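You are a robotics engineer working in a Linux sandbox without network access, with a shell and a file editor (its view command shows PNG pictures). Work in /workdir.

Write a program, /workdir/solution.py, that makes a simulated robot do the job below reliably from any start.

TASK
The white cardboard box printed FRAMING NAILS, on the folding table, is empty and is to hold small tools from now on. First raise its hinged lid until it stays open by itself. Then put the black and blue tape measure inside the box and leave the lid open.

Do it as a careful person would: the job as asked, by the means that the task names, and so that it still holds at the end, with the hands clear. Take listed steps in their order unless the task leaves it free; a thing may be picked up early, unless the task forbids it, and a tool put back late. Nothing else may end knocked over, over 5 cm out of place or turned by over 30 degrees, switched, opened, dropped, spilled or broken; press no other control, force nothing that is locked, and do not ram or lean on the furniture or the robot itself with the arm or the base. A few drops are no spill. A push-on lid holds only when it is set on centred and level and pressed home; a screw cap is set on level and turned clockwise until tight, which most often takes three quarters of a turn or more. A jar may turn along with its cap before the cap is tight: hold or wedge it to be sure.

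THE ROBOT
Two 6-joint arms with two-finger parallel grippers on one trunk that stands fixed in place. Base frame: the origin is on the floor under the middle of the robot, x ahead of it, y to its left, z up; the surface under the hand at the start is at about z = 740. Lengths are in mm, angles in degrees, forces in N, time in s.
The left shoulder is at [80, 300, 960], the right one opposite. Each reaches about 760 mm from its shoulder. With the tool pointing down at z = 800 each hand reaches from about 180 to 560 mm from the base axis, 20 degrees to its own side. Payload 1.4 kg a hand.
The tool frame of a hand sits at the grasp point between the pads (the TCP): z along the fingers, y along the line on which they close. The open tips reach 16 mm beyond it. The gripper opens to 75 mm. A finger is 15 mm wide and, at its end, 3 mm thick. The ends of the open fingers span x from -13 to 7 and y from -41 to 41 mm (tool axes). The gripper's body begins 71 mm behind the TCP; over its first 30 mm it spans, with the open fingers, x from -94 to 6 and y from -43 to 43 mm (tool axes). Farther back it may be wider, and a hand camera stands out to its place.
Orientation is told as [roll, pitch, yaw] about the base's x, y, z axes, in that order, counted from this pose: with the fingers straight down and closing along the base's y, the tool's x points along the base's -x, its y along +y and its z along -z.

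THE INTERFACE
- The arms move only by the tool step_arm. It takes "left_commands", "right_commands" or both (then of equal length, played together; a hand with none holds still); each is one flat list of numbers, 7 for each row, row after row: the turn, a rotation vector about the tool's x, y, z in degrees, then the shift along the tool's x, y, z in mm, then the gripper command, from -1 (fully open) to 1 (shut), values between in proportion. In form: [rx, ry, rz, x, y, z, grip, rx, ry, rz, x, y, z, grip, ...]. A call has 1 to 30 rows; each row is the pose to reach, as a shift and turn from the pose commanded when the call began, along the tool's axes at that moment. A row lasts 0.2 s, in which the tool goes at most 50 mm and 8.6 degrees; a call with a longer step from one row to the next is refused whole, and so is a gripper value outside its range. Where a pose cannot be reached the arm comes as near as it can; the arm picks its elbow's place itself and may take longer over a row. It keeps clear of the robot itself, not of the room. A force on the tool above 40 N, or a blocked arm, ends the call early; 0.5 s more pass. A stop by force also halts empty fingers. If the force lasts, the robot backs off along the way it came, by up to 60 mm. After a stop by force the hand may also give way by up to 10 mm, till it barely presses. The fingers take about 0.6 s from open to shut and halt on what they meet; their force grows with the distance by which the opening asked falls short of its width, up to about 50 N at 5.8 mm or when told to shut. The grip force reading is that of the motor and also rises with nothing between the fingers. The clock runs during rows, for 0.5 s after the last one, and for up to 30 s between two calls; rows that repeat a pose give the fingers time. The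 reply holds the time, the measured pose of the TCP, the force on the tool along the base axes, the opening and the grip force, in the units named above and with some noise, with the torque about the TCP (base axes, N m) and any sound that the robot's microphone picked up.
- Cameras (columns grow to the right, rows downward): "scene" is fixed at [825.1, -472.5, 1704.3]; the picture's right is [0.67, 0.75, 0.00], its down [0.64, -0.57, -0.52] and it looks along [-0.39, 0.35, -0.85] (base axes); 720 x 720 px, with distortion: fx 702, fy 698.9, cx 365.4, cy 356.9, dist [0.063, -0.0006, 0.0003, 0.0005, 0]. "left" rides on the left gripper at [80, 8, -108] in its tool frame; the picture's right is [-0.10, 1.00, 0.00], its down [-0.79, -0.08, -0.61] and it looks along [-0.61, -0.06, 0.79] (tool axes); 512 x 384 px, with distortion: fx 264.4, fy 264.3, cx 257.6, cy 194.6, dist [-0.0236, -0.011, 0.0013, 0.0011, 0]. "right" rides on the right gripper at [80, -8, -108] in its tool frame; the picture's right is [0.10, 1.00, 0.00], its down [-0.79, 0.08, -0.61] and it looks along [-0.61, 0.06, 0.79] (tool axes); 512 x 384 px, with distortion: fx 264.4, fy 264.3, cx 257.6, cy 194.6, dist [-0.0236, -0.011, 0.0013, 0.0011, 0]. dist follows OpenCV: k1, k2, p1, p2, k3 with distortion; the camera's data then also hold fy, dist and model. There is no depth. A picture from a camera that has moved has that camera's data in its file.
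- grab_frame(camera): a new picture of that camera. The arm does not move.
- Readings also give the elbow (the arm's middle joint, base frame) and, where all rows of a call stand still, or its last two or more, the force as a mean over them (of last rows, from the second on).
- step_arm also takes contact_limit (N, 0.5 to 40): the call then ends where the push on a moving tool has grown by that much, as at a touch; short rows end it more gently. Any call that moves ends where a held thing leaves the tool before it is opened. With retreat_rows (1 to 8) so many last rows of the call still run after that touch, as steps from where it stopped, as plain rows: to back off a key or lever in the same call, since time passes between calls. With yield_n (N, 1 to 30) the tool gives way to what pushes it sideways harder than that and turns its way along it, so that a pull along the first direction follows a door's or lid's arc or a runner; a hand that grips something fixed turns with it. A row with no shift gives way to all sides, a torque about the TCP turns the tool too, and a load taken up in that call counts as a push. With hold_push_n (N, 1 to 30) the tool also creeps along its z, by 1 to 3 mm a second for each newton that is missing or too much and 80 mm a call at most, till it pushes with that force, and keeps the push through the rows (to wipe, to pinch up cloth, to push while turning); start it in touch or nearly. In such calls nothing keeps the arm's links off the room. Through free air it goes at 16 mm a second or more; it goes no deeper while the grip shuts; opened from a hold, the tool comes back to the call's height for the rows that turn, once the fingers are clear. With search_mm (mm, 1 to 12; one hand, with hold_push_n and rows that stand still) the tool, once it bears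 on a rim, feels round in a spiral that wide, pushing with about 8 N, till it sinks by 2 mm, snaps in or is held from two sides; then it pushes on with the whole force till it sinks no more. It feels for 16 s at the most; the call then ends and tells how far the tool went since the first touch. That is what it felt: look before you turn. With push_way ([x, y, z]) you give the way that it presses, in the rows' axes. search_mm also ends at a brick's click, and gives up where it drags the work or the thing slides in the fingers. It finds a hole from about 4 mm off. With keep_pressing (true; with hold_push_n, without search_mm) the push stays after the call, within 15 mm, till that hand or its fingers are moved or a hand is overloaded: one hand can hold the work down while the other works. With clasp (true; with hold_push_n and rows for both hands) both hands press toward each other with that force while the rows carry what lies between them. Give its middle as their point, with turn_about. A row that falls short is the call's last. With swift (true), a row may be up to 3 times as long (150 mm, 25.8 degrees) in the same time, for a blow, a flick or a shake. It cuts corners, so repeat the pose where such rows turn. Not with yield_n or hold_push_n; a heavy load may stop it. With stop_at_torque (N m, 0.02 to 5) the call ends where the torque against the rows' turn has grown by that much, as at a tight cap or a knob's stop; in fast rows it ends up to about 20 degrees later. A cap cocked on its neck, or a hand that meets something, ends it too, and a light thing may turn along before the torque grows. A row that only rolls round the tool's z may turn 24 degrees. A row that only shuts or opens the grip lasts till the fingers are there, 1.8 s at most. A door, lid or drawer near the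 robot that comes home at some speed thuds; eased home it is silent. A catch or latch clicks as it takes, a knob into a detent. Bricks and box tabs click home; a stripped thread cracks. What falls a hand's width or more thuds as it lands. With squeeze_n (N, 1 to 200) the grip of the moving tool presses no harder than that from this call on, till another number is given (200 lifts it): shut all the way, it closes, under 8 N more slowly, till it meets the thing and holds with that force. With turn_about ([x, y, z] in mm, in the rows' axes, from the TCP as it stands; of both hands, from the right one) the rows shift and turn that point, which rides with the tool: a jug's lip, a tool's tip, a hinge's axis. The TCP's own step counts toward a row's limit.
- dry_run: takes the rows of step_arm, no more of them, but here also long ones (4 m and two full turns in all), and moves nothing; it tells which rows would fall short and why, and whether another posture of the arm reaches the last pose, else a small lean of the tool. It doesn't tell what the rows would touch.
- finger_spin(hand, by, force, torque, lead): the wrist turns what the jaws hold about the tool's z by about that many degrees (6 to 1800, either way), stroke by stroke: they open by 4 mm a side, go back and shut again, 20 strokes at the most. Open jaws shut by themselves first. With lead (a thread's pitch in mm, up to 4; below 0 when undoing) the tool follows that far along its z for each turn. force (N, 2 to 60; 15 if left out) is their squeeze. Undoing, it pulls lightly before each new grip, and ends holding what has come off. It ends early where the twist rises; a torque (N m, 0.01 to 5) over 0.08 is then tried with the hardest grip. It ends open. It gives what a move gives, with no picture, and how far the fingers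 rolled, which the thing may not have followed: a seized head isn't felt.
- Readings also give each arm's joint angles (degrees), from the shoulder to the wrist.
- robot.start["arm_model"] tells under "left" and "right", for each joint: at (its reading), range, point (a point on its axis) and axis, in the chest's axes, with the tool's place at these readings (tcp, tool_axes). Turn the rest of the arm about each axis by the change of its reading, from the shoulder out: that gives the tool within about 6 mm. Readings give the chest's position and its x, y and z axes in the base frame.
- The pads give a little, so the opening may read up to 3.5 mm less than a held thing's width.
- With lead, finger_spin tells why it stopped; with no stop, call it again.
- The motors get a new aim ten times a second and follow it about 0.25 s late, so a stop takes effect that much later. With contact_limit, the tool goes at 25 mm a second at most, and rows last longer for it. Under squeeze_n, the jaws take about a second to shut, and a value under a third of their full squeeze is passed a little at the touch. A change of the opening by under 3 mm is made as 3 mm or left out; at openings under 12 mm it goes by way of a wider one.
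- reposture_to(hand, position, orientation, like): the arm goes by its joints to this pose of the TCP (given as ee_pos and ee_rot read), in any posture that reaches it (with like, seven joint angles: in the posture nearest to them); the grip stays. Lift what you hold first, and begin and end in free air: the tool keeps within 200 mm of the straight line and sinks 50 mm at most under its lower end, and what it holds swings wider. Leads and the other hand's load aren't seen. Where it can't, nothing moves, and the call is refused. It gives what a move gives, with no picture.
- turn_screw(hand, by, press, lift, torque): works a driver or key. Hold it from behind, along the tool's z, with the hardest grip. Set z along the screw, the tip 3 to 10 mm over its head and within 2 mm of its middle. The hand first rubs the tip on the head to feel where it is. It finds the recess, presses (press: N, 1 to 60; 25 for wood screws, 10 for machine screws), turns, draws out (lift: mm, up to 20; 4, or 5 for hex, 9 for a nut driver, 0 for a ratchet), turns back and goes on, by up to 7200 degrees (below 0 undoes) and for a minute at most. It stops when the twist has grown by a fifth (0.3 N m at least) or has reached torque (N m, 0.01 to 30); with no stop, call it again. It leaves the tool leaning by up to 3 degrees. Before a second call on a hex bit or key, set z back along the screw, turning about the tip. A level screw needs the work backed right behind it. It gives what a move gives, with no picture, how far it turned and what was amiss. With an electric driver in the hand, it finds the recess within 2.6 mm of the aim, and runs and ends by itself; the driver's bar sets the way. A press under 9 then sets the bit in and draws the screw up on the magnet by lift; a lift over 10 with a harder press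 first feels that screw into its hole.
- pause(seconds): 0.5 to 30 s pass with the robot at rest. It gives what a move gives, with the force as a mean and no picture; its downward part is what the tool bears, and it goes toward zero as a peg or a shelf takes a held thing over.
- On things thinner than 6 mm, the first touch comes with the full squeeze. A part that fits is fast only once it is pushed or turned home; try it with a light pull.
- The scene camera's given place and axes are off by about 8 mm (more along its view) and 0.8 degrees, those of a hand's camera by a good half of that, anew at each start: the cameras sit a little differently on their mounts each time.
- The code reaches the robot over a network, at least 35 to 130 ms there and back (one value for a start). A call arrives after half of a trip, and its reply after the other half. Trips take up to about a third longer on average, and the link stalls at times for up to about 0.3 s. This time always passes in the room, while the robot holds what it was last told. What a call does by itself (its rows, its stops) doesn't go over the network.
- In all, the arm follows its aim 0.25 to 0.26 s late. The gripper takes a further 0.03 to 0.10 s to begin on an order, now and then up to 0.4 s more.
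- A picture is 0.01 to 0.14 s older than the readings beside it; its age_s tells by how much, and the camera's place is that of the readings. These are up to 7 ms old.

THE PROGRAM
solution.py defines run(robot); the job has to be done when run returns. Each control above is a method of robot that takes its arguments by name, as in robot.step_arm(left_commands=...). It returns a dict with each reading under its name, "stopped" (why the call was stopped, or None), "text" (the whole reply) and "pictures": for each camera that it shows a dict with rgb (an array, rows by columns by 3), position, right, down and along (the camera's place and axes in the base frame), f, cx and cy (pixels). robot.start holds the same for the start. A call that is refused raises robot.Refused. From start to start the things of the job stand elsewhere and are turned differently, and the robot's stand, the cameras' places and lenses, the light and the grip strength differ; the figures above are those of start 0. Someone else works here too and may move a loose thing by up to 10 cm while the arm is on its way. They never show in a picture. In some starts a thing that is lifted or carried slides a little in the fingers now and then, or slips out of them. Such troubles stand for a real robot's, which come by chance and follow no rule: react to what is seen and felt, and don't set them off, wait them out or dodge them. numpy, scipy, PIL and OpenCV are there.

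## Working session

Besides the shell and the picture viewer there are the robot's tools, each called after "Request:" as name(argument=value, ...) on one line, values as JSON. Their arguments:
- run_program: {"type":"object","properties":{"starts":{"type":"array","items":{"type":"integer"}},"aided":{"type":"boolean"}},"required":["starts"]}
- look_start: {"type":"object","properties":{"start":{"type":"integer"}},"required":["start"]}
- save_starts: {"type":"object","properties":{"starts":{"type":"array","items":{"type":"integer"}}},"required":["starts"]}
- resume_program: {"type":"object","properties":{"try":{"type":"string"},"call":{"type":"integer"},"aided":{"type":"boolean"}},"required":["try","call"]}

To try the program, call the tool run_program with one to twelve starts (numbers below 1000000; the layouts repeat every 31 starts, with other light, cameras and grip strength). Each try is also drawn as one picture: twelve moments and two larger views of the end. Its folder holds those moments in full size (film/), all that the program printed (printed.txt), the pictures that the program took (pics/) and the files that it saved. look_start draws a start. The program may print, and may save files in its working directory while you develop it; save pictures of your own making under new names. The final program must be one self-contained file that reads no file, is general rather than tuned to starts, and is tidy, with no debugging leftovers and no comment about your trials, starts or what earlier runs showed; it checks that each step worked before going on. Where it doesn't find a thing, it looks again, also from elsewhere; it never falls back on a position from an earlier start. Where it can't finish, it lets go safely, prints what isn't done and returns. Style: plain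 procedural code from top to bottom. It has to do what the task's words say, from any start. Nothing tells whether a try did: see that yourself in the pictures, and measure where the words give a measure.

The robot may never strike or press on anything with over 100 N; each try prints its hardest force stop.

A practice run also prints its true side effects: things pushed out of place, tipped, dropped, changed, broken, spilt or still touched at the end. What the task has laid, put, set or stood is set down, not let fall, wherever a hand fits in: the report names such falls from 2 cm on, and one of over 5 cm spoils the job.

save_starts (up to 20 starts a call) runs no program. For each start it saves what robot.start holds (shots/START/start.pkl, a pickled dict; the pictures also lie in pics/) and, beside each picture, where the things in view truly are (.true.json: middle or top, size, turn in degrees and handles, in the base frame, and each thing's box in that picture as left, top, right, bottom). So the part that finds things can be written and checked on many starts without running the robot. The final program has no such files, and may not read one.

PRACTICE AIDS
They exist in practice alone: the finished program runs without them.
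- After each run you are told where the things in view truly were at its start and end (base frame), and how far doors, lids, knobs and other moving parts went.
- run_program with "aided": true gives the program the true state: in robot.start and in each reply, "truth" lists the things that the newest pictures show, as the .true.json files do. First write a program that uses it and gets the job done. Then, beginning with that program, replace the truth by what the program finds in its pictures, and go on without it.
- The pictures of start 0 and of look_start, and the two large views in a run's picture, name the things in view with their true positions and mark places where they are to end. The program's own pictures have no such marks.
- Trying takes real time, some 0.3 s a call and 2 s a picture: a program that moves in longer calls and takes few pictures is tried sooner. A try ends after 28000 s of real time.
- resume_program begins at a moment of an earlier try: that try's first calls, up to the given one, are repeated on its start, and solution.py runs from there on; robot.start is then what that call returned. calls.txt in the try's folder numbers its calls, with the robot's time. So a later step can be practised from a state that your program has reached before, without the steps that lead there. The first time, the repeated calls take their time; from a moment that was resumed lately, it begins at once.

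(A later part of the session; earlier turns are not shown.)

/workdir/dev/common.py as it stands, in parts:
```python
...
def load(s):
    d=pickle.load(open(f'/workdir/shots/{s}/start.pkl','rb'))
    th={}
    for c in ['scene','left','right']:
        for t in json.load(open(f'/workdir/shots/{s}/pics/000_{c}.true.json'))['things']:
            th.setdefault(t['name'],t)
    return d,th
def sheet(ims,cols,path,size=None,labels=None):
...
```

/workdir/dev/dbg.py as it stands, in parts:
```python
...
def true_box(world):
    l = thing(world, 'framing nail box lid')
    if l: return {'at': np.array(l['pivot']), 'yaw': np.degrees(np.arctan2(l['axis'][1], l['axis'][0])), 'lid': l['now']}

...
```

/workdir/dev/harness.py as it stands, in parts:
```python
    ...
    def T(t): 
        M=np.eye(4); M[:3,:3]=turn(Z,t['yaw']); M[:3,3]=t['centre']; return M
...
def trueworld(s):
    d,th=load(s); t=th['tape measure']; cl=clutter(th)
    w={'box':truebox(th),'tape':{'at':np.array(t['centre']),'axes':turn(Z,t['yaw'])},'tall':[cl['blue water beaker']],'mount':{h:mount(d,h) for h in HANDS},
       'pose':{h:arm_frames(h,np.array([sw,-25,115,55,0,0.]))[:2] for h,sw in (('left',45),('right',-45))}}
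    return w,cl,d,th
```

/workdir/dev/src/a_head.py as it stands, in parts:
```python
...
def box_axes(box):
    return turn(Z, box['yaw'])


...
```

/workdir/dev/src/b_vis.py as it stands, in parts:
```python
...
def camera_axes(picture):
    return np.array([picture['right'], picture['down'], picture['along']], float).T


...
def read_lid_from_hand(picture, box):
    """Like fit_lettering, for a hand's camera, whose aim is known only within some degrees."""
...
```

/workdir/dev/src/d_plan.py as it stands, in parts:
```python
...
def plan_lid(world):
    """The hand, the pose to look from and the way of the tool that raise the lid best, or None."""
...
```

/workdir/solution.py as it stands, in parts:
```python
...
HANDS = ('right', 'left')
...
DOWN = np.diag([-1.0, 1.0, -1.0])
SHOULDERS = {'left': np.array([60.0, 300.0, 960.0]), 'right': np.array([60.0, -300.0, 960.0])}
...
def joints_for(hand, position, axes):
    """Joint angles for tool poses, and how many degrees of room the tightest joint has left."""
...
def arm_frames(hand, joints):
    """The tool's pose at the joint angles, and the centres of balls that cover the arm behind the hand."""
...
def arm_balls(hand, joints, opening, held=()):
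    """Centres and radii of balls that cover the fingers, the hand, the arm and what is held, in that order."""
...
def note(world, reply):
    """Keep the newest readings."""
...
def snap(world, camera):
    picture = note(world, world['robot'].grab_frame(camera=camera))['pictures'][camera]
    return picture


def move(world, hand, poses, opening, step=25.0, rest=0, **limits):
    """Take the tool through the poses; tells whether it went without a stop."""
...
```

```bash
cd /workdir/dev; cat src/e_move.py dbg.py e4.py harness.py common.py
```

```text
# ---------------------------------------------------------------- moving

def note(world, reply):
    """Keep the newest readings."""
    for hand in HANDS:
        if hand + '_ee_pos' in reply:
            axes = Rotation.from_euler('xyz', reply[hand + '_ee_rot'], degrees=True).as_matrix() @ DOWN
            world['pose'][hand] = np.array(reply[hand + '_ee_pos'], float), axes
            world['opening'][hand] = float(reply[hand + '_opening'])
    world['reply'] = reply
    return reply


def snap(world, camera):
    picture = note(world, world['robot'].grab_frame(camera=camera))['pictures'][camera]
    return picture


def move(world, hand, poses, opening, step=25.0, rest=0, **limits):
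    """Take the tool through the poses; tells whether it went without a stop."""
    base = last = world['pose'][hand]
    rows = []
    for position, axes in poses:
        twist = Rotation.from_matrix(last[1].T @ axes).as_rotvec(degrees=True)
        count = int(max(np.linalg.norm(position - last[0]) / step, np.linalg.norm(twist) / 8)) + 1
        for share in np.arange(1, count + 1) / count:
            rows.append((last[0] + share * (position - last[0]),
                         last[1] @ Rotation.from_rotvec(share * twist, degrees=True).as_matrix()))
        last = position, axes
    rows += [last] * rest
    for first in range(0, len(rows), 30):
        commands = []
        for position, axes in rows[first:first + 30]:
            commands += [*Rotation.from_matrix(base[1].T @ axes).as_rotvec(degrees=True),
                         *((position - base[0]) @ base[1]), 1 - 2 * opening / FULL_OPENING]
        reply = note(world, world['robot'].step_arm(**{hand + '_commands': [float(c) for c in commands]}, **limits))
        if reply['stopped']:
            dbg(world, hand, 'STOP ' + str(reply['stopped']))
            return False
        base = position, axes
    return True


def settle(world, hand, pose, opening, within=2.0):
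    """Make up for the sag and friction of the joints; tells whether the tool is about at the pose."""
    for _ in range(3):
        if np.linalg.norm(world['pose'][hand][0] - pose[0]) < within or not move(world, hand, [pose], opening):
            break
    return np.linalg.norm(world['pose'][hand][0] - pose[0]) < 10


def travel(world, hand, pose, opening, blocks, held=()):
    """Go to a pose by a way that keeps clear of the blocks; tells whether the tool got there."""
    way = plan_way(world, hand, joints_for(hand, *pose)[0], max(opening, world['opening'][hand]), blocks, held)
    if way is None:
        dbg(world, hand, 'NO WAY')
        return False
    positions, axes, _ = arm_frames(hand, way)
    effort = np.maximum(np.linalg.norm(np.diff(positions, axis=0), axis=1) / 32, angle_between(axes[1:], axes[:-1]) / 7)
    effort = np.r_[0, np.cumsum(effort + 1e-6)]
    even = np.linspace(0, effort[-1], int(effort[-1]) + 2)[1:]
    positions, axes, _ = arm_frames(hand, np.stack([np.interp(even, effort, angles) for angles in way.T], 1))
    return move(world, hand, zip(positions, axes), opening, 40) and settle(world, hand, pose, opening, 5)


def all_blocks(world, hand):
    box = world['box']
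    return room_blocks(world, hand) + tape_blocks(world['tape']) + (wall_blocks(box) + lid_blocks(box) if box else [])


def park(world, hand):
    """Fold the arm away to its own side, where it hides the least from the scene camera."""
    side = np.sign(SHOULDERS[hand][1])
    joints = np.array([[side * swing, -25, 115, 55, 0, 0] for swing in (45, 30, 60, 15, 75, 90)], float)
    centres, radii = arm_balls(hand, joints, FULL_OPENING)
    sights = [box_middle(world['box']) if world['box'] else np.array([450.0, 0, TABLE])]
    sights += [world['tape']['at']] if world['tape'] else []
    cost = 0.05 * np.arange(len(joints)) + shortfall(clearance(centres, radii, all_blocks(world, hand)), 20, 70)
    for sight in sights:
        ray = (world['eye'] - sight) / np.linalg.norm(world['eye'] - sight)
        aside = (np.linalg.norm(np.cross(centres - sight, ray), axis=-1) - radii).min(-1)
        cost += (np.maximum(170 - aside, 0) / 100) ** 2
    return travel(world, hand, arm_frames(hand, joints[cost.argmin()])[:2], FULL_OPENING, all_blocks(world, hand))


def thing(world, name):
    for t in world['reply'].get('truth') or []:
        world.setdefault('truth', {})[t['name']] = t
    return world.get('truth', {}).get(name)

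def true_box(world):
    l = thing(world, 'framing nail box lid')
    if l: return {'at': np.array(l['pivot']), 'yaw': np.degrees(np.arctan2(l['axis'][1], l['axis'][0])), 'lid': l['now']}

def dbg(world, hand, text):
    b = true_box(world); r = world['reply']; t = thing(world, 'tape measure')
    extra = ''
    if b:
        b0 = world.setdefault('box0', b)
        extra = ' | lid %.0f shift %s %.0f' % (b['lid'], ((b['at'] - b0['at']) @ box_axes(b0)).round(), (b['yaw'] - b0['yaw'] + 180) % 360 - 180)
    if t: extra += ' tape %s %s %s' % (t['centre'], t['yaw'], t['tilt'])
    print('%5.1f' % r.get('time', 0), hand, text, extra, flush=True)

def run(robot):
    world = {'robot': robot, 'pose': {}, 'opening': {}, 'tall': [], 'box': None, 'tape': None}
    start = note(world, robot.start)
    world['eye'] = np.asarray(start['pictures']['scene']['position'])
    world['mount'] = {}
    for hand in HANDS:
        p, R = world['pose'][hand]; pic = start['pictures'][hand]
        world['mount'][hand] = dict(pic, position=(pic['position'] - p) @ R, **{n: pic[n] @ R for n in ('right', 'down', 'along')})
    def scene_box(pic):
        b = search_lettering(pic, [480, 0], 450, np.arange(0, 360, 5))
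        n, o, A = fit_lettering(pic, b['at'], lid_axes(b), 15)
        mid = point_at_height(pic, project(pic, o + A @ [0, 80.5, 2]), 827) - 2 * Z; yaw = np.degrees(np.arctan2(A[1, 0], A[0, 0]))
        return {'at': mid - turn(Z, yaw) @ [0, 80.5, 0], 'yaw': yaw, 'lid': 0.0}
    world['box'] = scene_box(start['pictures']['scene'])
    t = thing(world, 'tape measure'); world['tape'] = {'at': np.array(t['centre']), 'axes': turn(Z, t['yaw'])}
    for hand in HANDS:
        dbg(world, hand, 'park %s' % park(world, hand))
    pics = {}
    for c in ('left', 'right', 'scene'):
        pics[c] = snap(world, c); thing(world, '')
    pickle.dump({'pictures': pics, 'truth': world['truth'], 'pose': world['pose']}, open('parked.pkl', 'wb'))
    world['box'] = box = scene_box(pics['scene'])
    for n in ('blue water beaker', 'black tool case'):
        t = thing(world, n)
        if t: world['tall'].append(block(np.array(t['centre']) + [0, 0, 15], np.array(t['size']) / 2 + [0, 0, 15], turn(Z, t['yaw'])))
    plan = plan_lid(world); hand = plan['hand']
    z = plan['axes'][:, 2]
    dbg(world, hand, 'plan %.1f head %.0f tilt %.0f %s' % (plan['cost'], np.degrees(np.arctan2(z[0], -z[1])), np.degrees(np.arccos(-z[2])), np.round(plan['dbg'], 1)))
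    dbg(world, hand, 'travel %s' % travel(world, hand, plan['look'], 0, all_blocks(world, hand)))
    B = box_axes(box)
    def measure(tag):
        n, o, A = read_lid_from_hand(snap(world, hand), box)
        if n < 5:
            dbg(world, hand, tag + ' no fit'); return
        p, R = world['pose'][hand]
        origin = p - B @ A.T @ (p - o); E = B @ A.T
        tb = true_box(world)
        dbg(world, hand, '%s n=%d dp=%s dr=%s' % (tag, n, (tb['at'] - origin).round(1), Rotation.from_matrix(E).as_rotvec(degrees=True).round(1)))
        return origin, E
    origin, E = measure('look')
    axes = E.T @ B @ plan['axes']
    way = [(origin + B @ p, axes) for p in plan['places']]
    move(world, hand, [(way[0][0] + 40 * Z, axes)], 0); measure('above')
    move(world, hand, way[:1], 0); settle(world, hand, way[0], 0); measure('outside')
    move(world, hand, way[1:2], 0, 10); dbg(world, hand, 'under err %s' % ((world['pose'][hand][0] - way[1][0]) @ B).round(1))
    for k in range(2, len(way) - 1, 3):
        part = way[k:min(k + 3, len(way) - 1)]
        move(world, hand, part, 0, 14); dbg(world, hand, 'arc %.0f err %s' % (plan['angles'][k + len(part) - 1], ((world['pose'][hand][0] - part[-1][0]) @ B).round(1)))
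    move(world, hand, way[-1:], 0); dbg(world, hand, 'off')
    box['lid'] = LID_AIM
    dbg(world, hand, 'park %s' % park(world, hand))
    pic = snap(world, 'scene')
    pickle.dump({'picture': pic, 'truth': world['reply']['truth'], 'box': box}, open('open.pkl', 'wb'))
from common import *
import time,glob
exec(''.join(open(f).read() for f in sorted(glob.glob('/workdir/dev/src/[a-e]_*.py'))))
from lib0 import pose_of
def truebox(th,lid=0):
    l=th['framing nail box lid']; piv=np.array(l['pivot']); out=np.array(l['handles'][0])-piv; ax=l['axis']
    return {'at':piv,'yaw':np.degrees(np.arctan2(ax[1],ax[0])),'lid':lid}
def clutter(th):
    # true clutter, completed from the fixed furniture layout
    ref=load(0)[1]; extra=load(16)[1]; e21=load(21)[1]
    def T(t): 
        M=np.eye(4); M[:3,:3]=turn(Z,t['yaw']); M[:3,3]=t['centre']; return M
    allt={n:(T(t),t['size']) for n,t in ref.items() if 'size' in t}
    for src,via in ((extra,'blue water beaker'),(e21,'black tool case')):
        G=T(ref[via])@np.linalg.inv(T(src[via]))
        for n,t in src.items():
            if 'size' in t and n not in allt: allt[n]=(G@T(t),t['size'])
    via=[n for n in ('hammer','blue water beaker','black tool case') if n in th][0]
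    G=T(th[via])@np.linalg.inv(allt[via][0]); out={}
    for n,(M,sz) in allt.items():
        if n in('tape measure','framing nail box') or 'screw'==n[-5:]: continue
        M=G@M; h=np.array(sz)/2
        if n=='black tool case': M[2,3]+=15; h[2]+=15
        out[n]=block(M[:3,3],[0,0,h[2]-20],rounding=55) if 'beaker' in n else block(M[:3,3],h,M[:3,:3])
    return out
def mount(d,h):
    p,R=pose_of(d,h); pic=d['pictures'][h]
    return dict(pic,position=(pic['position']-p)@R,**{n:pic[n]@R for n in('right','down','along')})
def trueworld(s):
    d,th=load(s); t=th['tape measure']; cl=clutter(th)
    w={'box':truebox(th),'tape':{'at':np.array(t['centre']),'axes':turn(Z,t['yaw'])},'tall':[cl['blue water beaker']],'mount':{h:mount(d,h) for h in HANDS},
       'pose':{h:arm_frames(h,np.array([sw,-25,115,55,0,0.]))[:2] for h,sw in (('left',45),('right',-45))}}
    return w,cl,d,th
import pickle, json, numpy as np, cv2
from PIL import Image, ImageDraw
def load(s):
    d=pickle.load(open(f'/workdir/shots/{s}/start.pkl','rb'))
    th={}
    for c in ['scene','left','right']:
        for t in json.load(open(f'/workdir/shots/{s}/pics/000_{c}.true.json'))['things']:
            th.setdefault(t['name'],t)
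    return d,th
def sheet(ims,cols,path,size=None,labels=None):
    ims=[Image.fromarray(i) if isinstance(i,np.ndarray) else i for i in ims]
    if size: ims=[i.resize(size,Image.LANCZOS) for i in ims]
    w=max(i.size[0] for i in ims);h=max(i.size[1] for i in ims)
    rows=(len(ims)+cols-1)//cols
    W=Image.new('RGB',(w*cols,h*rows))
    for k,i in enumerate(ims):
        i=i.convert('RGB')
        if labels: ImageDraw.Draw(i).text((4,4),str(labels[k]),fill=(255,255,0))
        W.paste(i,((k%cols)*w,(k//cols)*h))
    W.save(path)
```

```bash
cd /workdir; ls runs/006_start6 runs/006_start6/film runs/006_start6/pics; cat runs/006_start6/printed.txt; cat runs/006_start23/printed.txt; cat runs/006_start0/printed.txt; cat runs/006_start6/calls.txt | cut -c1-200
```

```text
runs/006_start6:
calls.txt
film
film.png
open.pkl
parked.pkl
pics
printed.txt
solution.py

runs/006_start6/film:
00_0s.png
01_7s.png
02_7s.png
03_7s.png
04_13s.png
05_18s.png
06_25s.png
07_30s.png
08_35s.png
09_35s.png
10_36s.png
11_36s.png

runs/006_start6/pics:
000_left.json
000_left.png
000_right.json
000_right.png
000_scene.json
000_scene.png
004_left.json
004_left.png
005_right.json
005_right.png
006_scene.json
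006_scene.png
010_right.json
010_right.png
012_right.json
012_right.png
018_right.json
018_right.png
031_scene.json
031_scene.png
  4.2 right park True  | lid -0 shift [0. 0. 0.] 0 tape [390.0, 203.0, 773.0] 49.0 1
  7.3 left park True  | lid -0 shift [0. 0. 0.] 0 tape [390.0, 203.0, 773.0] 49.0 1
  0.0 right plan 3.6 head -70 tilt 60 [ 0.2 12.1 14.3 27.5  1.3]  | lid -0 shift [0. 0. 0.] 0 tape [390.0, 203.0, 773.0] 49.0 1
 13.5 right travel True  | lid -0 shift [0. 0. 0.] 0 tape [390.0, 203.0, 773.0] 49.0 1
  0.0 right look n=65 dp=[ 3.7 -7.9  7.1] dr=[-1.3  1.9 -4.4]  | lid -0 shift [0. 0. 0.] 0 tape [390.0, 203.0, 773.0] 49.0 1
  0.0 right above n=19 dp=[ 2.4 -9.5  4.3] dr=[-0.9  3.1 -3.2]  | lid -0 shift [-2.  2.  0.] 0 tape [390.0, 203.0, 773.0] 49.0 1
  0.0 right outside no fit  | lid -0 shift [ 86. -34.   0.] 26 tape [390.0, 203.0, 773.0] 49.0 1
 21.1 right under err [2.  5.7 1.1]  | lid -0 shift [ 86. -34.   0.] 26 tape [390.0, 203.0, 773.0] 49.0 1
 22.7 right arc 17 err [ 1.4 -0.9 -4. ]  | lid -0 shift [ 86. -34.   0.] 26 tape [390.0, 203.0, 773.0] 49.0 1
 24.7 right arc 42 err [-0.2  0.5  5.7]  | lid -0 shift [ 86. -34.   0.] 26 tape [390.0, 203.0, 773.0] 49.0 1
 26.4 right arc 68 err [ 0.6 -2.1  0.8]  | lid -0 shift [ 86. -34.   0.] 26 tape [390.0, 203.0, 773.0] 49.0 1
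 28.2 right arc 94 err [-1.7  2.2  0.5]  | lid -0 shift [ 86. -34.   0.] 26 tape [390.0, 203.0, 773.0] 49.0 1
 29.9 right arc 119 err [-0.2 -1.3 -0.7]  | lid -0 shift [ 86. -34.   0.] 26 tape [390.0, 203.0, 773.0] 49.0 1
 31.1 right off  | lid -0 shift [ 86. -34.   0.] 26 tape [390.0, 203.0, 773.0] 49.0 1
 36.0 right park True  | lid -0 shift [ 86. -34.   0.] 26 tape [390.0, 203.0, 773.0] 49.0 1
  4.3 right park True  | lid -0 shift [0. 0. 0.] 0 tape [436.0, 313.0, 773.0] -82.0 1
  7.4 left park True  | lid -0 shift [0. 0. 0.] 0 tape [436.0, 313.0, 773.0] -82.0 1
  0.0 left plan 4.0 head 70 tilt 60 [ 0.2  9.4 14.3 27.5  1.4]  | lid -0 shift [0. 0. 0.] 0 tape [436.0, 313.0, 773.0] -82.0 1
 17.0 left travel True  | lid -0 shift [0. 0. 0.] 0 tape [436.0, 313.0, 773.0] -82.0 1
  0.0 left look n=72 dp=[-2.1  0.9  2.3] dr=[-0.5 -1.  -2.3]  | lid -0 shift [0. 0. 0.] 0 tape [436.0, 313.0, 773.0] -82.0 1
  0.0 left above n=29 dp=[-6.3  1.1  2.3] dr=[-0.  -1.4 -2.6]  | lid -0 shift [0. 0. 0.] 0 tape [436.0, 313.0, 773.0] -82.0 1
  0.0 left outside no fit  | lid -0 shift [0. 0. 0.] 0 tape [436.0, 313.0, 773.0] -82.0 1
 22.9 left under err [ -5.    0.9 -16.6]  | lid -0 shift [0. 0. 0.] 0 tape [436.0, 313.0, 773.0] -82.0 1
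 24.7 left arc 17 err [ 1.1  2.2 -4.4]  | lid 8 shift [-0. -1.  0.] 0 tape [436.0, 313.0, 773.0] -82.0 1
 26.7 left arc 42 err [1.9 2.1 5.3]  | lid 35 shift [ 0. -9.  0.] 0 tape [436.0, 313.0, 773.0] -82.0 1
 28.5 left arc 68 err [ 0.3 -2.2  1.3]  | lid 59 shift [  1. -21.   0.] 1 tape [436.0, 313.0, 773.0] -82.0 1
 30.3 left arc 94 err [-0.7 -0.7  2.8]  | lid 84 shift [  1. -21.   0.] 1 tape [436.0, 313.0, 773.0] -82.0 1
 32.1 left arc 119 err [-2.4  0.3 18.7]  | lid 108 shift [  2. -22.   0.] 1 tape [436.0, 313.0, 773.0] -82.0 1
 33.1 left off  | lid 108 shift [  2. -22.   0.] 1 tape [436.0, 313.0, 773.0] -82.0 1
 40.0 left park True  | lid 108 shift [  2. -22.   0.] 1 tape [436.0, 313.0, 773.0] -82.0 1
  4.3 right park True  | lid -0 shift [0. 0. 0.] 0 tape [433.0, 71.0, 773.0] -180.0 1
  7.4 left park True  | lid -0 shift [0. 0. 0.] 0 tape [433.0, 71.0, 773.0] -180.0 1
  0.0 right plan 3.6 head -60 tilt 50 [ 0.7 15.3 17.2 28.2  1.2]  | lid -0 shift [0. 0. 0.] 0 tape [433.0, 71.0, 773.0] -180.0 1
 13.9 right travel True  | lid -0 shift [0. 0. 0.] 0 tape [433.0, 71.0, 773.0] -180.0 1
  0.0 right look n=61 dp=[-1.9 -0.3 -0.3] dr=[ 0.8  3.8 -0.4]  | lid -0 shift [0. 0. 0.] 0 tape [433.0, 71.0, 773.0] -180.0 1
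  0.0 right above n=49 dp=[-2.5  3.3  0.1] dr=[1.4 3.8 0.1]  | lid -0 shift [0. 0. 0.] 0 tape [433.0, 71.0, 773.0] -180.0 1
  0.0 right outside no fit  | lid -0 shift [0. 0. 0.] 0 tape [433.0, 71.0, 773.0] -180.0 1
 20.7 right under err [-0.4  1.3  0.5]  | lid -0 shift [0. 0. 0.] 0 tape [433.0, 71.0, 773.0] -180.0 1
 22.2 right arc 17 err [ 1.8 -0.7 -3.2]  | lid 11 shift [-0. -1.  0.] 0 tape [433.0, 71.0, 773.0] -180.0 1
 24.2 right arc 42 err [-0.9  3.5  4.3]  | lid 36 shift [-1. -6.  0.] -1 tape [433.0, 71.0, 773.0] -180.0 1
 26.0 right arc 68 err [ 0.3 -3.7  4. ]  | lid 59 shift [ -0. -23.   0.] -2 tape [433.0, 71.0, 773.0] -180.0 1
 27.7 right arc 94 err [-0.9  1.7 -1.6]  | lid 82 shift [ -0. -23.   0.] -2 tape [433.0, 71.0, 773.0] -180.0 1
 29.5 right arc 119 err [-0.2 -0.   0.6]  | lid 110 shift [ -0. -23.   0.] -2 tape [433.0, 71.0, 773.0] -180.0 1
 30.5 right off  | lid 110 shift [ -0. -23.   0.] -2 tape [433.0, 71.0, 773.0] -180.0 1
 35.3 right park True  | lid 110 shift [ -0. -23.   0.] -2 tape [433.0, 71.0, 773.0] -180.0 1
1 4.2 s step_arm
2 7.3 s step_arm
3 7.3 s grab_frame
4 7.4 s grab_frame
5 7.4 s grab_frame
6 12.7 s step_arm
7 13.5 s step_arm
8 13.5 s grab_frame
9 15.3 s step_arm
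10 15.3 s grab_frame
11 17.1 s step_arm
12 18.0 s step_arm
13 19.0 s step_arm
14 19.8 s step_arm
15 19.9 s grab_frame
16 21.1 s step_arm
17 22.7 s step_arm
18 24.7 s step_arm
19 26.4 s step_arm
20 28.2 s step_arm
21 29.9 s step_arm
22 31.1 s step_arm
23 35.2 s step_arm
24 36.0 s step_arm
25 36.0 s grab_frame
```

View /workdir/runs/006_start6/film.png

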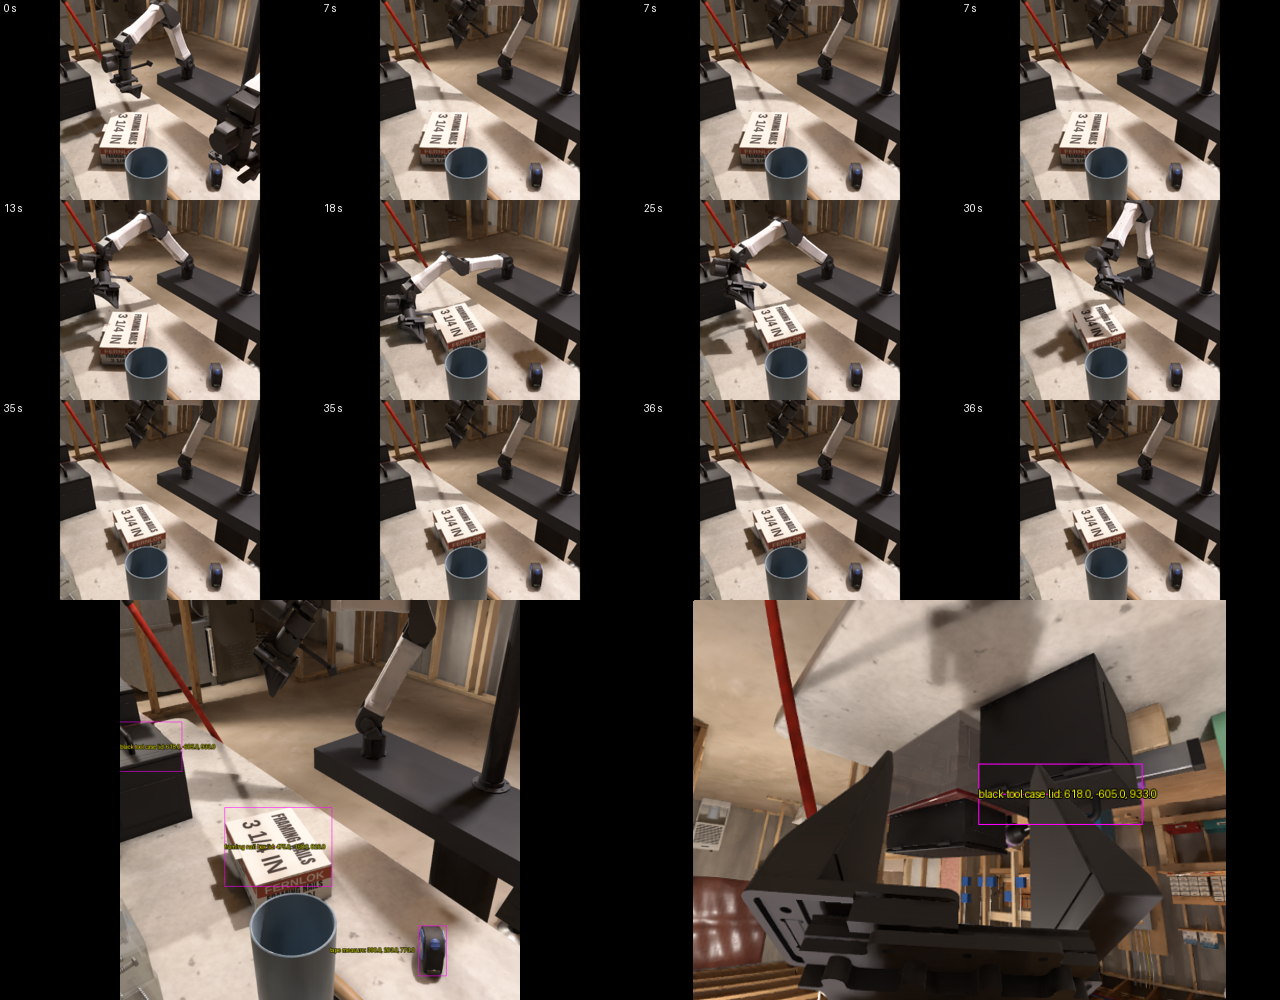

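```bash
cd /workdir/dev; python -c "
from common import *
r='/workdir/runs/006_start6/'
ims=[Image.open(r+f).convert('RGB') for f in ['film/04_13s.png','film/05_18s.png','pics/010_right.png','pics/012_right.png','pics/018_right.png']]
print([i.size for i in ims])
sheet(ims,3,'z.png',size=(600,520))"
```

```text
[(640, 400), (640, 400), (512, 384), (512, 384), (512, 384)]
```

View /workdir/dev/z.png

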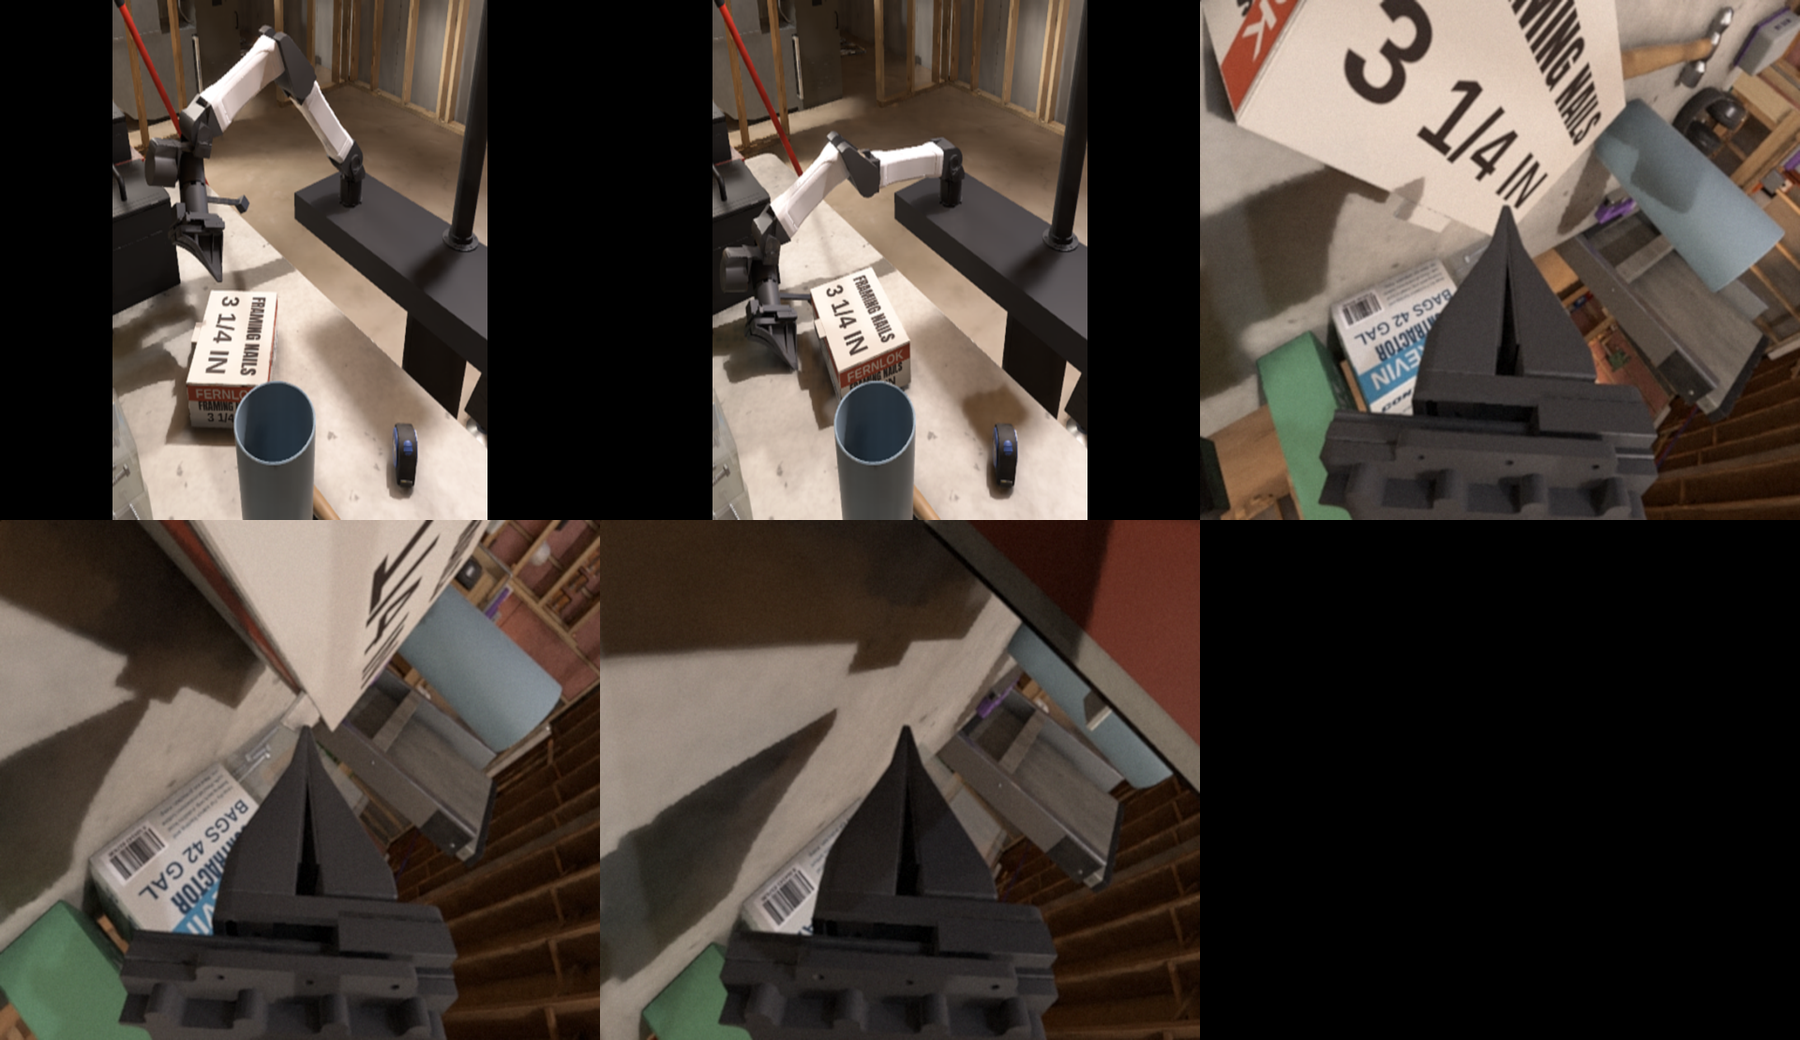

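```bash
cd /workdir/dev; cat > z.py <<'E'
from harness import *
import json
np.set_printoptions(precision=1,suppress=True,linewidth=160)
for s in (6,23,0):
    w,cl,d,th=trueworld(s); box=w['box']; B=box_axes(box)
    plan=plan_lid(w); print(s,plan['hand'],plan['dbg'],'\n',plan['axes'].round(2))
    print('tcp',plan['places'][:3],'cam',plan['places'][0]+plan['axes']@[92,0,-121])
    for f in sorted(glob.glob(f'/workdir/runs/006_start{s}/pics/0[12]*_[rl]*.json')):
        j=json.load(open(f)); print(f[-14:],(np.array(j['position'])-box['at'])@B, np.array(j['along'])@B)
E
python z.py
```

```text
6 right (np.float64(0.12411936829405443), np.float64(7.176678719176323), np.float64(13.775085208159638), np.float64(16.938838849029253), np.float64(1.4545772645269865)) 
 [[ 0.4 -0.2 -0.9]
 [-0.8 -0.4 -0.3]
 [-0.3  0.9 -0.3]]
tcp [[ 14.1 198.5 -24.2]
 [ 14.1 173.5 -24.2]
 [ 14.1 173.5 -14.2]] cam [160.7 159.8 -12.4]
010_right.json [174.8  89.3 117.4] [-0.9  0.2 -0.3]
012_right.json [141.8 167.3  19.9] [-1.   0.1 -0. ]
018_right.json [145.1 169.5 -29.1] [-1.   0.1 -0.1]
23 left (np.float64(0.17276078548703297), np.float64(8.708559941445685), np.float64(14.320381603788313), np.float64(27.510907637269042), np.float64(1.4046797487378224)) 
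 [[-0.5 -0.2  0.8]
 [-0.7  0.6 -0.3]
 [-0.4 -0.8 -0.5]]
tcp [[-13.  198.  -25.2]
 [-13.  173.  -25.2]
 [-13.  173.  -15.2]] cam [-160.4  166.8   -4.5]
/012_left.json [-212.2  129.3  135.6] [ 0.9  0.2 -0.3]
/014_left.json [-137.6  170.4   35.4] [ 1.   0.2 -0.1]
/018_left.json [-136.9  174.7  -11.4] [ 1.   0.2 -0.1]
0 right (np.float64(0.23124504752604835), np.float64(14.874257442482673), np.float64(22.805352291781823), np.float64(27.510907637269156), np.float64(1.316647976282378)) 
 [[ 0.7 -0.1 -0.8]
 [-0.6 -0.7 -0.4]
 [-0.4  0.8 -0.5]]
tcp [[ 12.  199.6 -25.2]
 [ 12.  174.6 -25.2]
 [ 12.  174.6 -15.2]] cam [162.5 194.5  -4.5]
010_right.json [144.1 106.6 112.5] [-1.   0.  -0.2]
012_right.json [136.1 198.9  38.2] [-1.   0.  -0.2]
018_right.json [141.9 199.8  -8.4] [-1.   0.  -0.2]
```

```bash
cd /workdir/dev; cat > z.py <<'E'
from harness import *
import json
np.set_printoptions(precision=1,suppress=True,linewidth=160)
def lp(f):
    j=json.load(open(f)); j['rgb']=np.array(Image.open(f[:-4]+'png').convert('RGB'))
    for k in('position','right','down','along'): j[k]=np.array(j[k])
    return j
for s in (6,23,0):
    w,cl,d,th=trueworld(s); box=w['box']; B=box_axes(box)
    for f in sorted(glob.glob(f'/workdir/runs/006_start{s}/pics/0[12]*_[rl]*.json')):
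        j=lp(f); n,o,A=read_lid_from_hand(j,box)
        if n: print(s,f[-14:],n,(j['position']-o)@A,'read',(j['position']-box['at'])@B,(camera_axes(j).T@A).round(2).tolist())
print(j.keys())
E
python z.py; python -c "
from PIL import Image
a=Image.open('/workdir/runs/006_start6/film/05_18s.png').crop((120,150,330,330)).resize((1050,900),Image.LANCZOS);a.save('z.png')"
```

```text
6 010_right.json 65 [172.5  91.5 129.5] read [174.8  89.3 117.4] [[-0.42, -0.71, 0.56], [-0.1, 0.65, 0.75], [-0.9, 0.26, -0.34]]
6 012_right.json 20 [144.7 168.5  30.9] read [141.8 167.3  19.9] [[-0.16, -0.67, 0.73], [0.05, 0.73, 0.68], [-0.99, 0.14, -0.08]]
23 /012_left.json 72 [-218.4  129.7  135.5] read [-212.2  129.3  135.6] [[-0.31, 0.75, -0.58], [0.13, 0.64, 0.76], [0.94, 0.16, -0.3]]
23 /014_left.json 29 [-147.6  170.6   34.9] read [-137.6  170.4   35.4] [[-0.17, 0.71, -0.69], [-0.06, 0.69, 0.72], [0.98, 0.17, -0.08]]
0 010_right.json 61 [144.2 106.4 119.2] read [144.1 106.6 112.5] [[-0.2, -0.74, 0.64], [-0.2, 0.67, 0.71], [-0.96, 0.01, -0.28]]
0 012_right.json 49 [136.1 196.3  44.6] read [136.1 198.9  38.2] [[-0.14, -0.76, 0.63], [-0.17, 0.65, 0.74], [-0.98, -0.0, -0.22]]
dict_keys(['position', 'right', 'down', 'along', 'f', 'cx', 'cy', 'fy', 'dist', 'model', 'age_s', 'rgb'])
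```

View /workdir/dev/z.png

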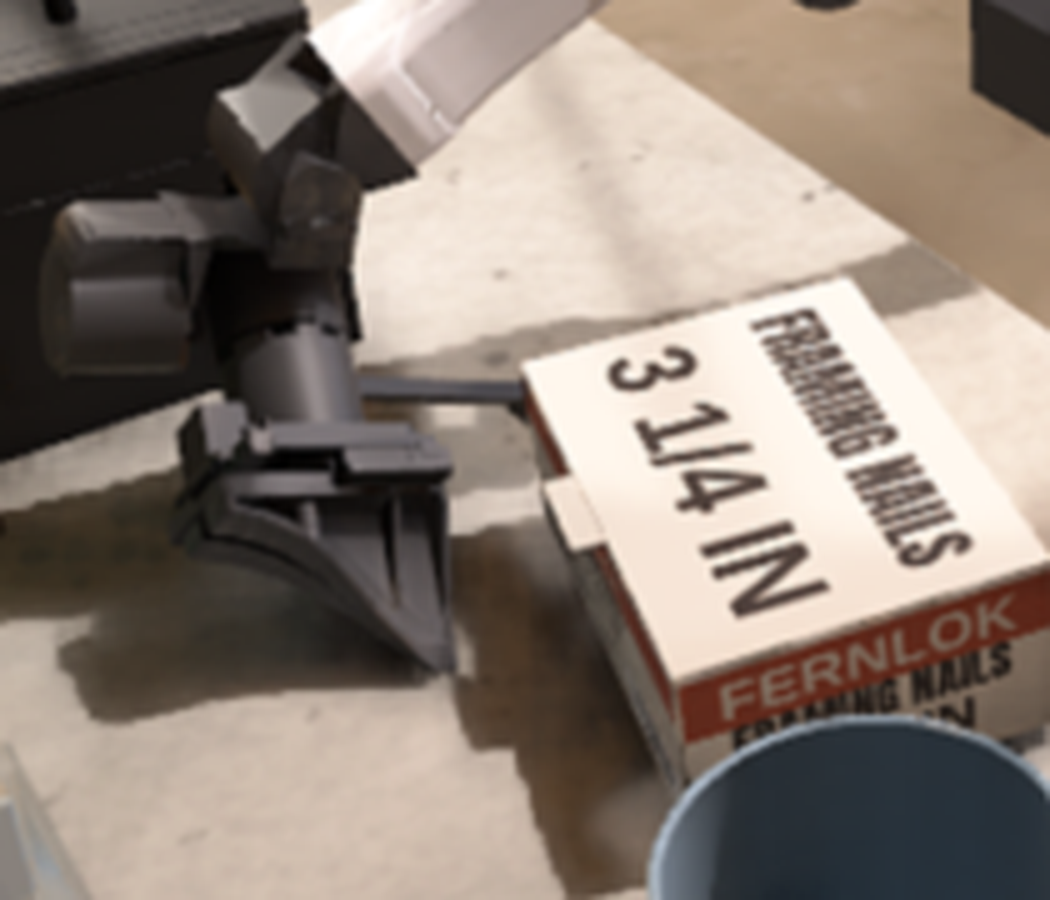

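```bash
cd /workdir/dev; cat > e5.py <<'E'
def run(robot):
    world = {'robot': robot, 'pose': {}, 'opening': {}, 'tall': [], 'box': None, 'tape': None}
    note(world, robot.start)
    for k in range(3):
        snap(world, 'scene'); b = true_box(world); print(b['at'], b['yaw'], b['lid'])
        note(world, robot.pause(seconds=1.0))
    hand = 'right'
    p, R = world['pose'][hand]
    for k in range(1, 9):
        move(world, hand, [(p - 5 * k * Z, R)], 0)
        f = world['reply']['right_force']
        snap(world, 'scene'); b = true_box(world); print(k, world['pose'][hand][0] - p, f, b['at'], round(b['yaw']), b['lid'])
    r = robot.dry_run(right_commands=[0, 0, 0, 0, 0, 50, 1, 0, 0, 0, 0, 0, 600, 1]); print(r)
E
(echo "import pickle"; cat src/[a-e]_*.py dbg.py e5.py) > ../solution.py
```

```text
(no output)
```

Request:
resume_program(try="006_start6", call=9, aided=true)

```text
start 6: the program ran to its end; ended at 27 s after 23 calls; force stops 0; side effects: nail box was pushed out of place; table is still touched; picture: runs/007_start6/film.png
truly, at the start (base frame, mm): framing nail box lid middle [540.0, -157.0, 826.0], turned to -0.0 degrees (shut 0.0, open 125.0); tape measure middle [390.0, 203.0, 773.0], turned 49.0 degrees; hammer middle [565.0, 170.0, 756.0], turned 94.0 degrees; framing nail box middle [539.0, -156.0, 782.0], turned 49.0 degrees; battery charger middle [375.0, 520.0, 779.0], turned 98.0 degrees; blue water beaker middle [675.0, 190.0, 870.0], turned 90.0 degrees; battery pack middle [539.0, 553.0, 766.0], turned 110.0 degrees; black tool case lid middle [618.0, -605.0, 933.0], turned to -0.0 degrees (shut 0.0, open 115.0); black tool case middle [615.0, -605.0, 832.0], turned 87.0 degrees; ear defenders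 middle [690.0, 500.0, 781.0], turned 170.0 degrees
truly, at the end (base frame, mm): framing nail box lid middle [503.0, -112.0, 826.0], turned to -0.0 degrees (shut 0.0, open 125.0); tape measure middle [390.0, 203.0, 773.0], turned 49.0 degrees; framing nail box middle [502.0, -111.0, 782.0], turned 35.0 degrees; two-inch lag screw middle [840.0, -92.0, 831.0], turned 2.0 degrees; three-inch lag screw middle [826.0, -51.0, 750.0], turned 96.0 degrees; battery charger middle [375.0, 520.0, 779.0], turned 98.0 degrees; contractor bag box middle [890.0, -205.0, 800.0], turned 90.0 degrees; three-inch lag screw middle [854.0, -63.0, 750.0], turned -82.0 degrees; two-inch lag screw middle [843.0, -35.0, 831.0], turned 4.0 degrees; long lag screw tub middle [865.0, -55.0, 775.0], turned 94.0 degrees; two-inch lag screw middle [859.0, -59.0, 831.0], turned 179.0 degrees; long lag screw tub lid middle [869.0, -55.0, 816.0], turned to -0.0 degrees (shut 0.0, open 115.0); short lag screw tub middle [865.0, -55.0, 856.0], turned 87.0 degrees; three-inch lag screw middle [885.0, -50.0, 750.0], turned -65.0 degrees; clean-up bag box middle [905.0, -330.0, 875.0], turned 98.0 degrees; short lag screw tub lid middle [869.0, -55.0, 897.0], turned to -0.0 degrees (shut 0.0, open 115.0)
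truly, parts that move: framing nail box lid turns from 0 (shut) to 125 (open) degrees: -0 at the start, -0 to -0 on the way, -0 at the end; black tool case lid turns from 0 (shut) to 115 (open) degrees: -0 at the start, -0 to -0 on the way, -0 at the end; short lag screw tub lid turns from 0 (shut) to 115 (open) degrees: -0 at the start, -0 to -0 on the way, -0 at the end; long lag screw tub lid turns from 0 (shut) to 115 (open) degrees: -0 at the start, -0 to -0 on the way, -0 at the end
': 'turns', 'axis': [-0.82, -0.57, 0.0], 'pivot': [456.0, -46.0, 825.0], 'now': -0.0, 'shut_open': [0.0, 125.0]}, {'name': 'tape measure', 'centre': [390.0, 203.0, 773.0], 'size': [72.0, 32.0, 67.0], 'yaw': 49.0, 'tilt': 1, 'foot_top_z': [740.0, 807.0]}, {'name': 'framing nail box', 'centre': [502.0, -111.0, 782.0], 'size': [235.0, 160.0, 85.0], 'yaw': 35.0, 'tilt': 0, 'foot_top_z': [740.0, 825.0]}, {'name': 'two-inch lag screw', 'centre': [840.0, -92.0, 831.0], 'size': [47.0, 17.0, 15.0], 'yaw': 2.0, 'tilt': 1, 'foot_top_z': [824.0, 839.0]}, {'name': 'three-inch lag screw', 'centre': [826.0, -51.0, 750.0], 'size': [71.0, 17.0, 15.0], 'yaw': 96.0, 'tilt': 0, 'foot_top_z': [743.0, 758.0]}, {'name': 'battery charger', 'centre': [375.0, 520.0, 779.0], 'size': [250.0, 150.0, 78.0], 'yaw': 98.0, 'tilt': 0, 'foot_top_z': [740.0, 818.0]}, {'name': 'contractor bag box', 'centre': [890.0, -205.0, 800.0], 'size': [150.0, 170.0, 120.0], 'yaw': 90.0, 'tilt': 0, 'foot_top_z': [740.0, 860.0]}, {'name': 'three-inch lag screw', 'centre': [854.0, -63.0, 750.0], 'size': [71.0, 17.0, 15.0], 'yaw': -82.0, 'tilt': 0, 'foot_top_z': [743.0, 758.0]}, {'name': 'two-inch lag screw', 'centre': [843.0, -35.0, 831.0], 'size': [47.0, 17.0, 15.0], 'yaw': 4.0, 'tilt': 1, 'foot_top_z': [824.0, 839.0]}, {'name': 'long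 lag screw tub', 'centre': [865.0, -55.0, 775.0], 'size': [115.0, 115.0, 70.0], 'yaw': 94.0, 'tilt': 0, 'foot_top_z': [740.0, 810.0]}, {'name': 'two-inch lag screw', 'centre': [859.0, -59.0, 831.0], 'size': [47.0, 17.0, 15.0], 'yaw': 179.0, 'tilt': 1, 'foot_top_z': [824.0, 839.0]}, {'name': 'long lag screw tub lid', 'centre': [869.0, -55.0, 816.0], 'handles': [[936.0, -50.0, 816.0]], 'moves': 'turns', 'axis': [0.07, -1.0, 0.0], 'pivot': [806.0, -59.0, 813.0], 'now': -0.0, 'shut_open': [0.0, 115.0]}, {'name': 'short lag screw tub', 'centre': [865.0, -55.0, 856.0], 'size': [115.0, 115.0, 70.0], 'yaw': 87.0, 'tilt': 0, 'foot_top_z': [821.0, 891.0]}, {'name': 'three-inch lag screw', 'centre': [885.0, -50.0, 750.0], 'size': [71.0, 17.0, 15.0], 'yaw': -65.0, 'tilt': 0, 'foot_top_z': [743.0, 758.0]}, {'name': 'clean-up bag box', 'centre': [905.0, -330.0, 875.0], 'size': [64.0, 130.0, 270.0], 'yaw': 98.0, 'tilt': 0, 'foot_top_z': [740.0, 1010.0]}, {'name': 'short lag screw tub lid', 'centre': [869.0, -55.0, 897.0], 'handles': [[936.0, -59.0, 897.0]], 'moves': 'turns', 'axis': [-0.05, -1.0, 0.0], 'pivot': [806.0, -52.0, 894.0], 'now': -0.0, 'shut_open': [0.0, 115.0]}], 'pictures': {}}
```

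```bash
cd /workdir; cut -c1-700 runs/007_start6/printed.txt
```

```text
[ 481. -104.  825.] -130.53915174148344 -0.0
[ 481. -104.  825.] -130.53915174148344 -0.0
[ 481. -104.  825.] -130.53915174148344 -0.0
1 [ 0.4  0.1 -0.4] [-5.1, 1.7, 2.9] [ 481. -104.  825.] -131 -0.0
2 [ 1.1  1.5 -1.4] [-11.2, 2.6, 4.7] [ 481. -104.  825.] -131 -0.0
3 [ 2.5  1.3 -2.2] [-1.4, -0.3, 6.2] [ 481. -105.  827.] -131 -0.0
4 [ 2.3  2.4 -3.6] [-0.9, -1.0, 9.1] [ 481. -105.  826.] -131 -0.0
5 [12.3 -6.8 -7.6] [-8.0, 0.1, 12.7] [ 495. -116.  854.] -131 -0.0
6 [13.4 -7.6 -9.2] [-6.3, -1.3, 14.7] [ 497. -118.  857.] -131 -0.0
7 [ 17.3 -11.8 -13.3] [1.3, -3.3, 17.2] [ 506. -126.  869.] -131 -0.0
8 [-19.1  -1.5 -90.3] [7.9, -3.2, 11.0] [456. -46. 825.] -145 -0.0
{'stopped': None, 'text': 'right hand would fall short: row 2 (row 2: the arm is stretched; short by 461.0 mm and 0.0 degrees; no clear posture reaches the last pose from here)', 'right hand would fall short': 'row 2 (row 2: the arm is stretched; short by 461.0 mm and 0.0 degrees; no clear posture reaches the last pose from here)', 'truth': [{'name': 'framing nail box lid', 'centre': [503.0, -112.0, 826.0], 'handles': [[553.0, -183.0, 826.0]], 'moves': 'turns', 'axis': [-0.82, -0.57, 0.0], 'pivot': [456.0, -46.0, 825.0], 'now': -0.0, 'shut_open': [0.0, 125.0]}, {'name': 'tape measure', 'centre': [390.0, 203.0, 773.0], 'size': [72.0, 32.0, 67.0], 'yaw': 49.0, 'tilt': 1, 'foot_top_z': [740.0, 
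```

```bash
cd /workdir/dev; cat > e6.py <<'E'
def run(robot):
    world = {'robot': robot, 'pose': {}, 'opening': {}, 'tall': [], 'box': None, 'tape': None}
    note(world, robot.start)
    rng = np.random.default_rng(1)
    aim = {h: (np.array([400.0, SHOULDERS[h][1], 890.0]), DOWN) for h in HANDS}
    q = {h: joints_for(h, *aim[h])[0] for h in HANDS}
    log = [('start', {h: q[h].copy() for h in HANDS}, {h: robot.start[h + '_joint angles'] for h in HANDS}, dict(world['pose']))]
    pics = []
    def go(goal, grip, rest=0):
        n = int(max(np.abs(goal[h] - q[h]).max() for h in HANDS) / 2.2) + 1
        ways = {h: arm_frames(h, q[h] + (goal[h] - q[h]) * np.minimum(np.arange(1, n + 1 + rest) / n, 1)[:, None])[:2] for h in HANDS}
        for first in range(0, n + rest, 30):
            args = {}
            for h in HANDS:
                c = []
                for p, R in list(zip(*ways[h]))[first:first + 30]:
                    c += [*Rotation.from_matrix(aim[h][1].T @ R).as_rotvec(degrees=True), *((p - aim[h][0]) @ aim[h][1]), grip]
                aim[h] = p, R; args[h + '_commands'] = [float(x) for x in c]
            r = note(world, robot.step_arm(**args))
            if r['stopped']: print('stop', r['stopped'])
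        q.update(goal)
        log.append(('m', {h: q[h].copy() for h in HANDS}, {h: r[h + '_joint angles'] for h in HANDS}, dict(world['pose']), {h: r[h + '_force'] for h in HANDS}))
    go({h: q[h] + [0, -15, -15, 0, 0, 0] for h in HANDS}, -1)
    for centre in ([0, 0, 70, 45, 0, 0], [0, 30, 40, 30, 30, 40], [0, -20, 100, 20, -30, -40]):
        c = np.array(centre, float)
        for k in range(14):
            scale = rng.choice([1.0, 3.0, 10.0])
            goal = {}
            for h in HANDS:
                g = np.clip(q[h] + rng.normal(size=6) * scale, c - [12, 8, 8, 15, 15, 20], c + [12, 8, 8, 15, 15, 20]); goal[h] = g
            go(goal, -1 if k < 7 else 1, rest=(k % 4 == 3) * 4)
            if k in (6, 13):
                for h in HANDS: pics.append((h, world['pose'][h], world['opening'][h], snap(world, h)))
    pickle.dump({'log': log, 'pics': pics}, open('fric.pkl', 'wb'))
E
(echo "import pickle"; cat src/[a-e]_*.py dbg.py e6.py) > ../solution.py; python - <<'E'
from harness import *
for c in ([0, 0, 70, 45, 0, 0], [0, 30, 40, 30, 30, 40], [0, -20, 100, 20, -30, -40]):
    ce,r=arm_balls('left',np.array(c)+np.array([0,8,8,15,0,0.]),75); print(arm_frames('left',np.array(c,float))[0],(ce[:,2]-r).min())
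E
```

```text
[ 489.45792625  300.         1223.51893362] 1060.762132284678
[ 617.17482494  407.44816125 1260.90545527] 1045.809473128021
[ 416.06844971  192.55183875 1241.81469504] 1053.1197142525543
```

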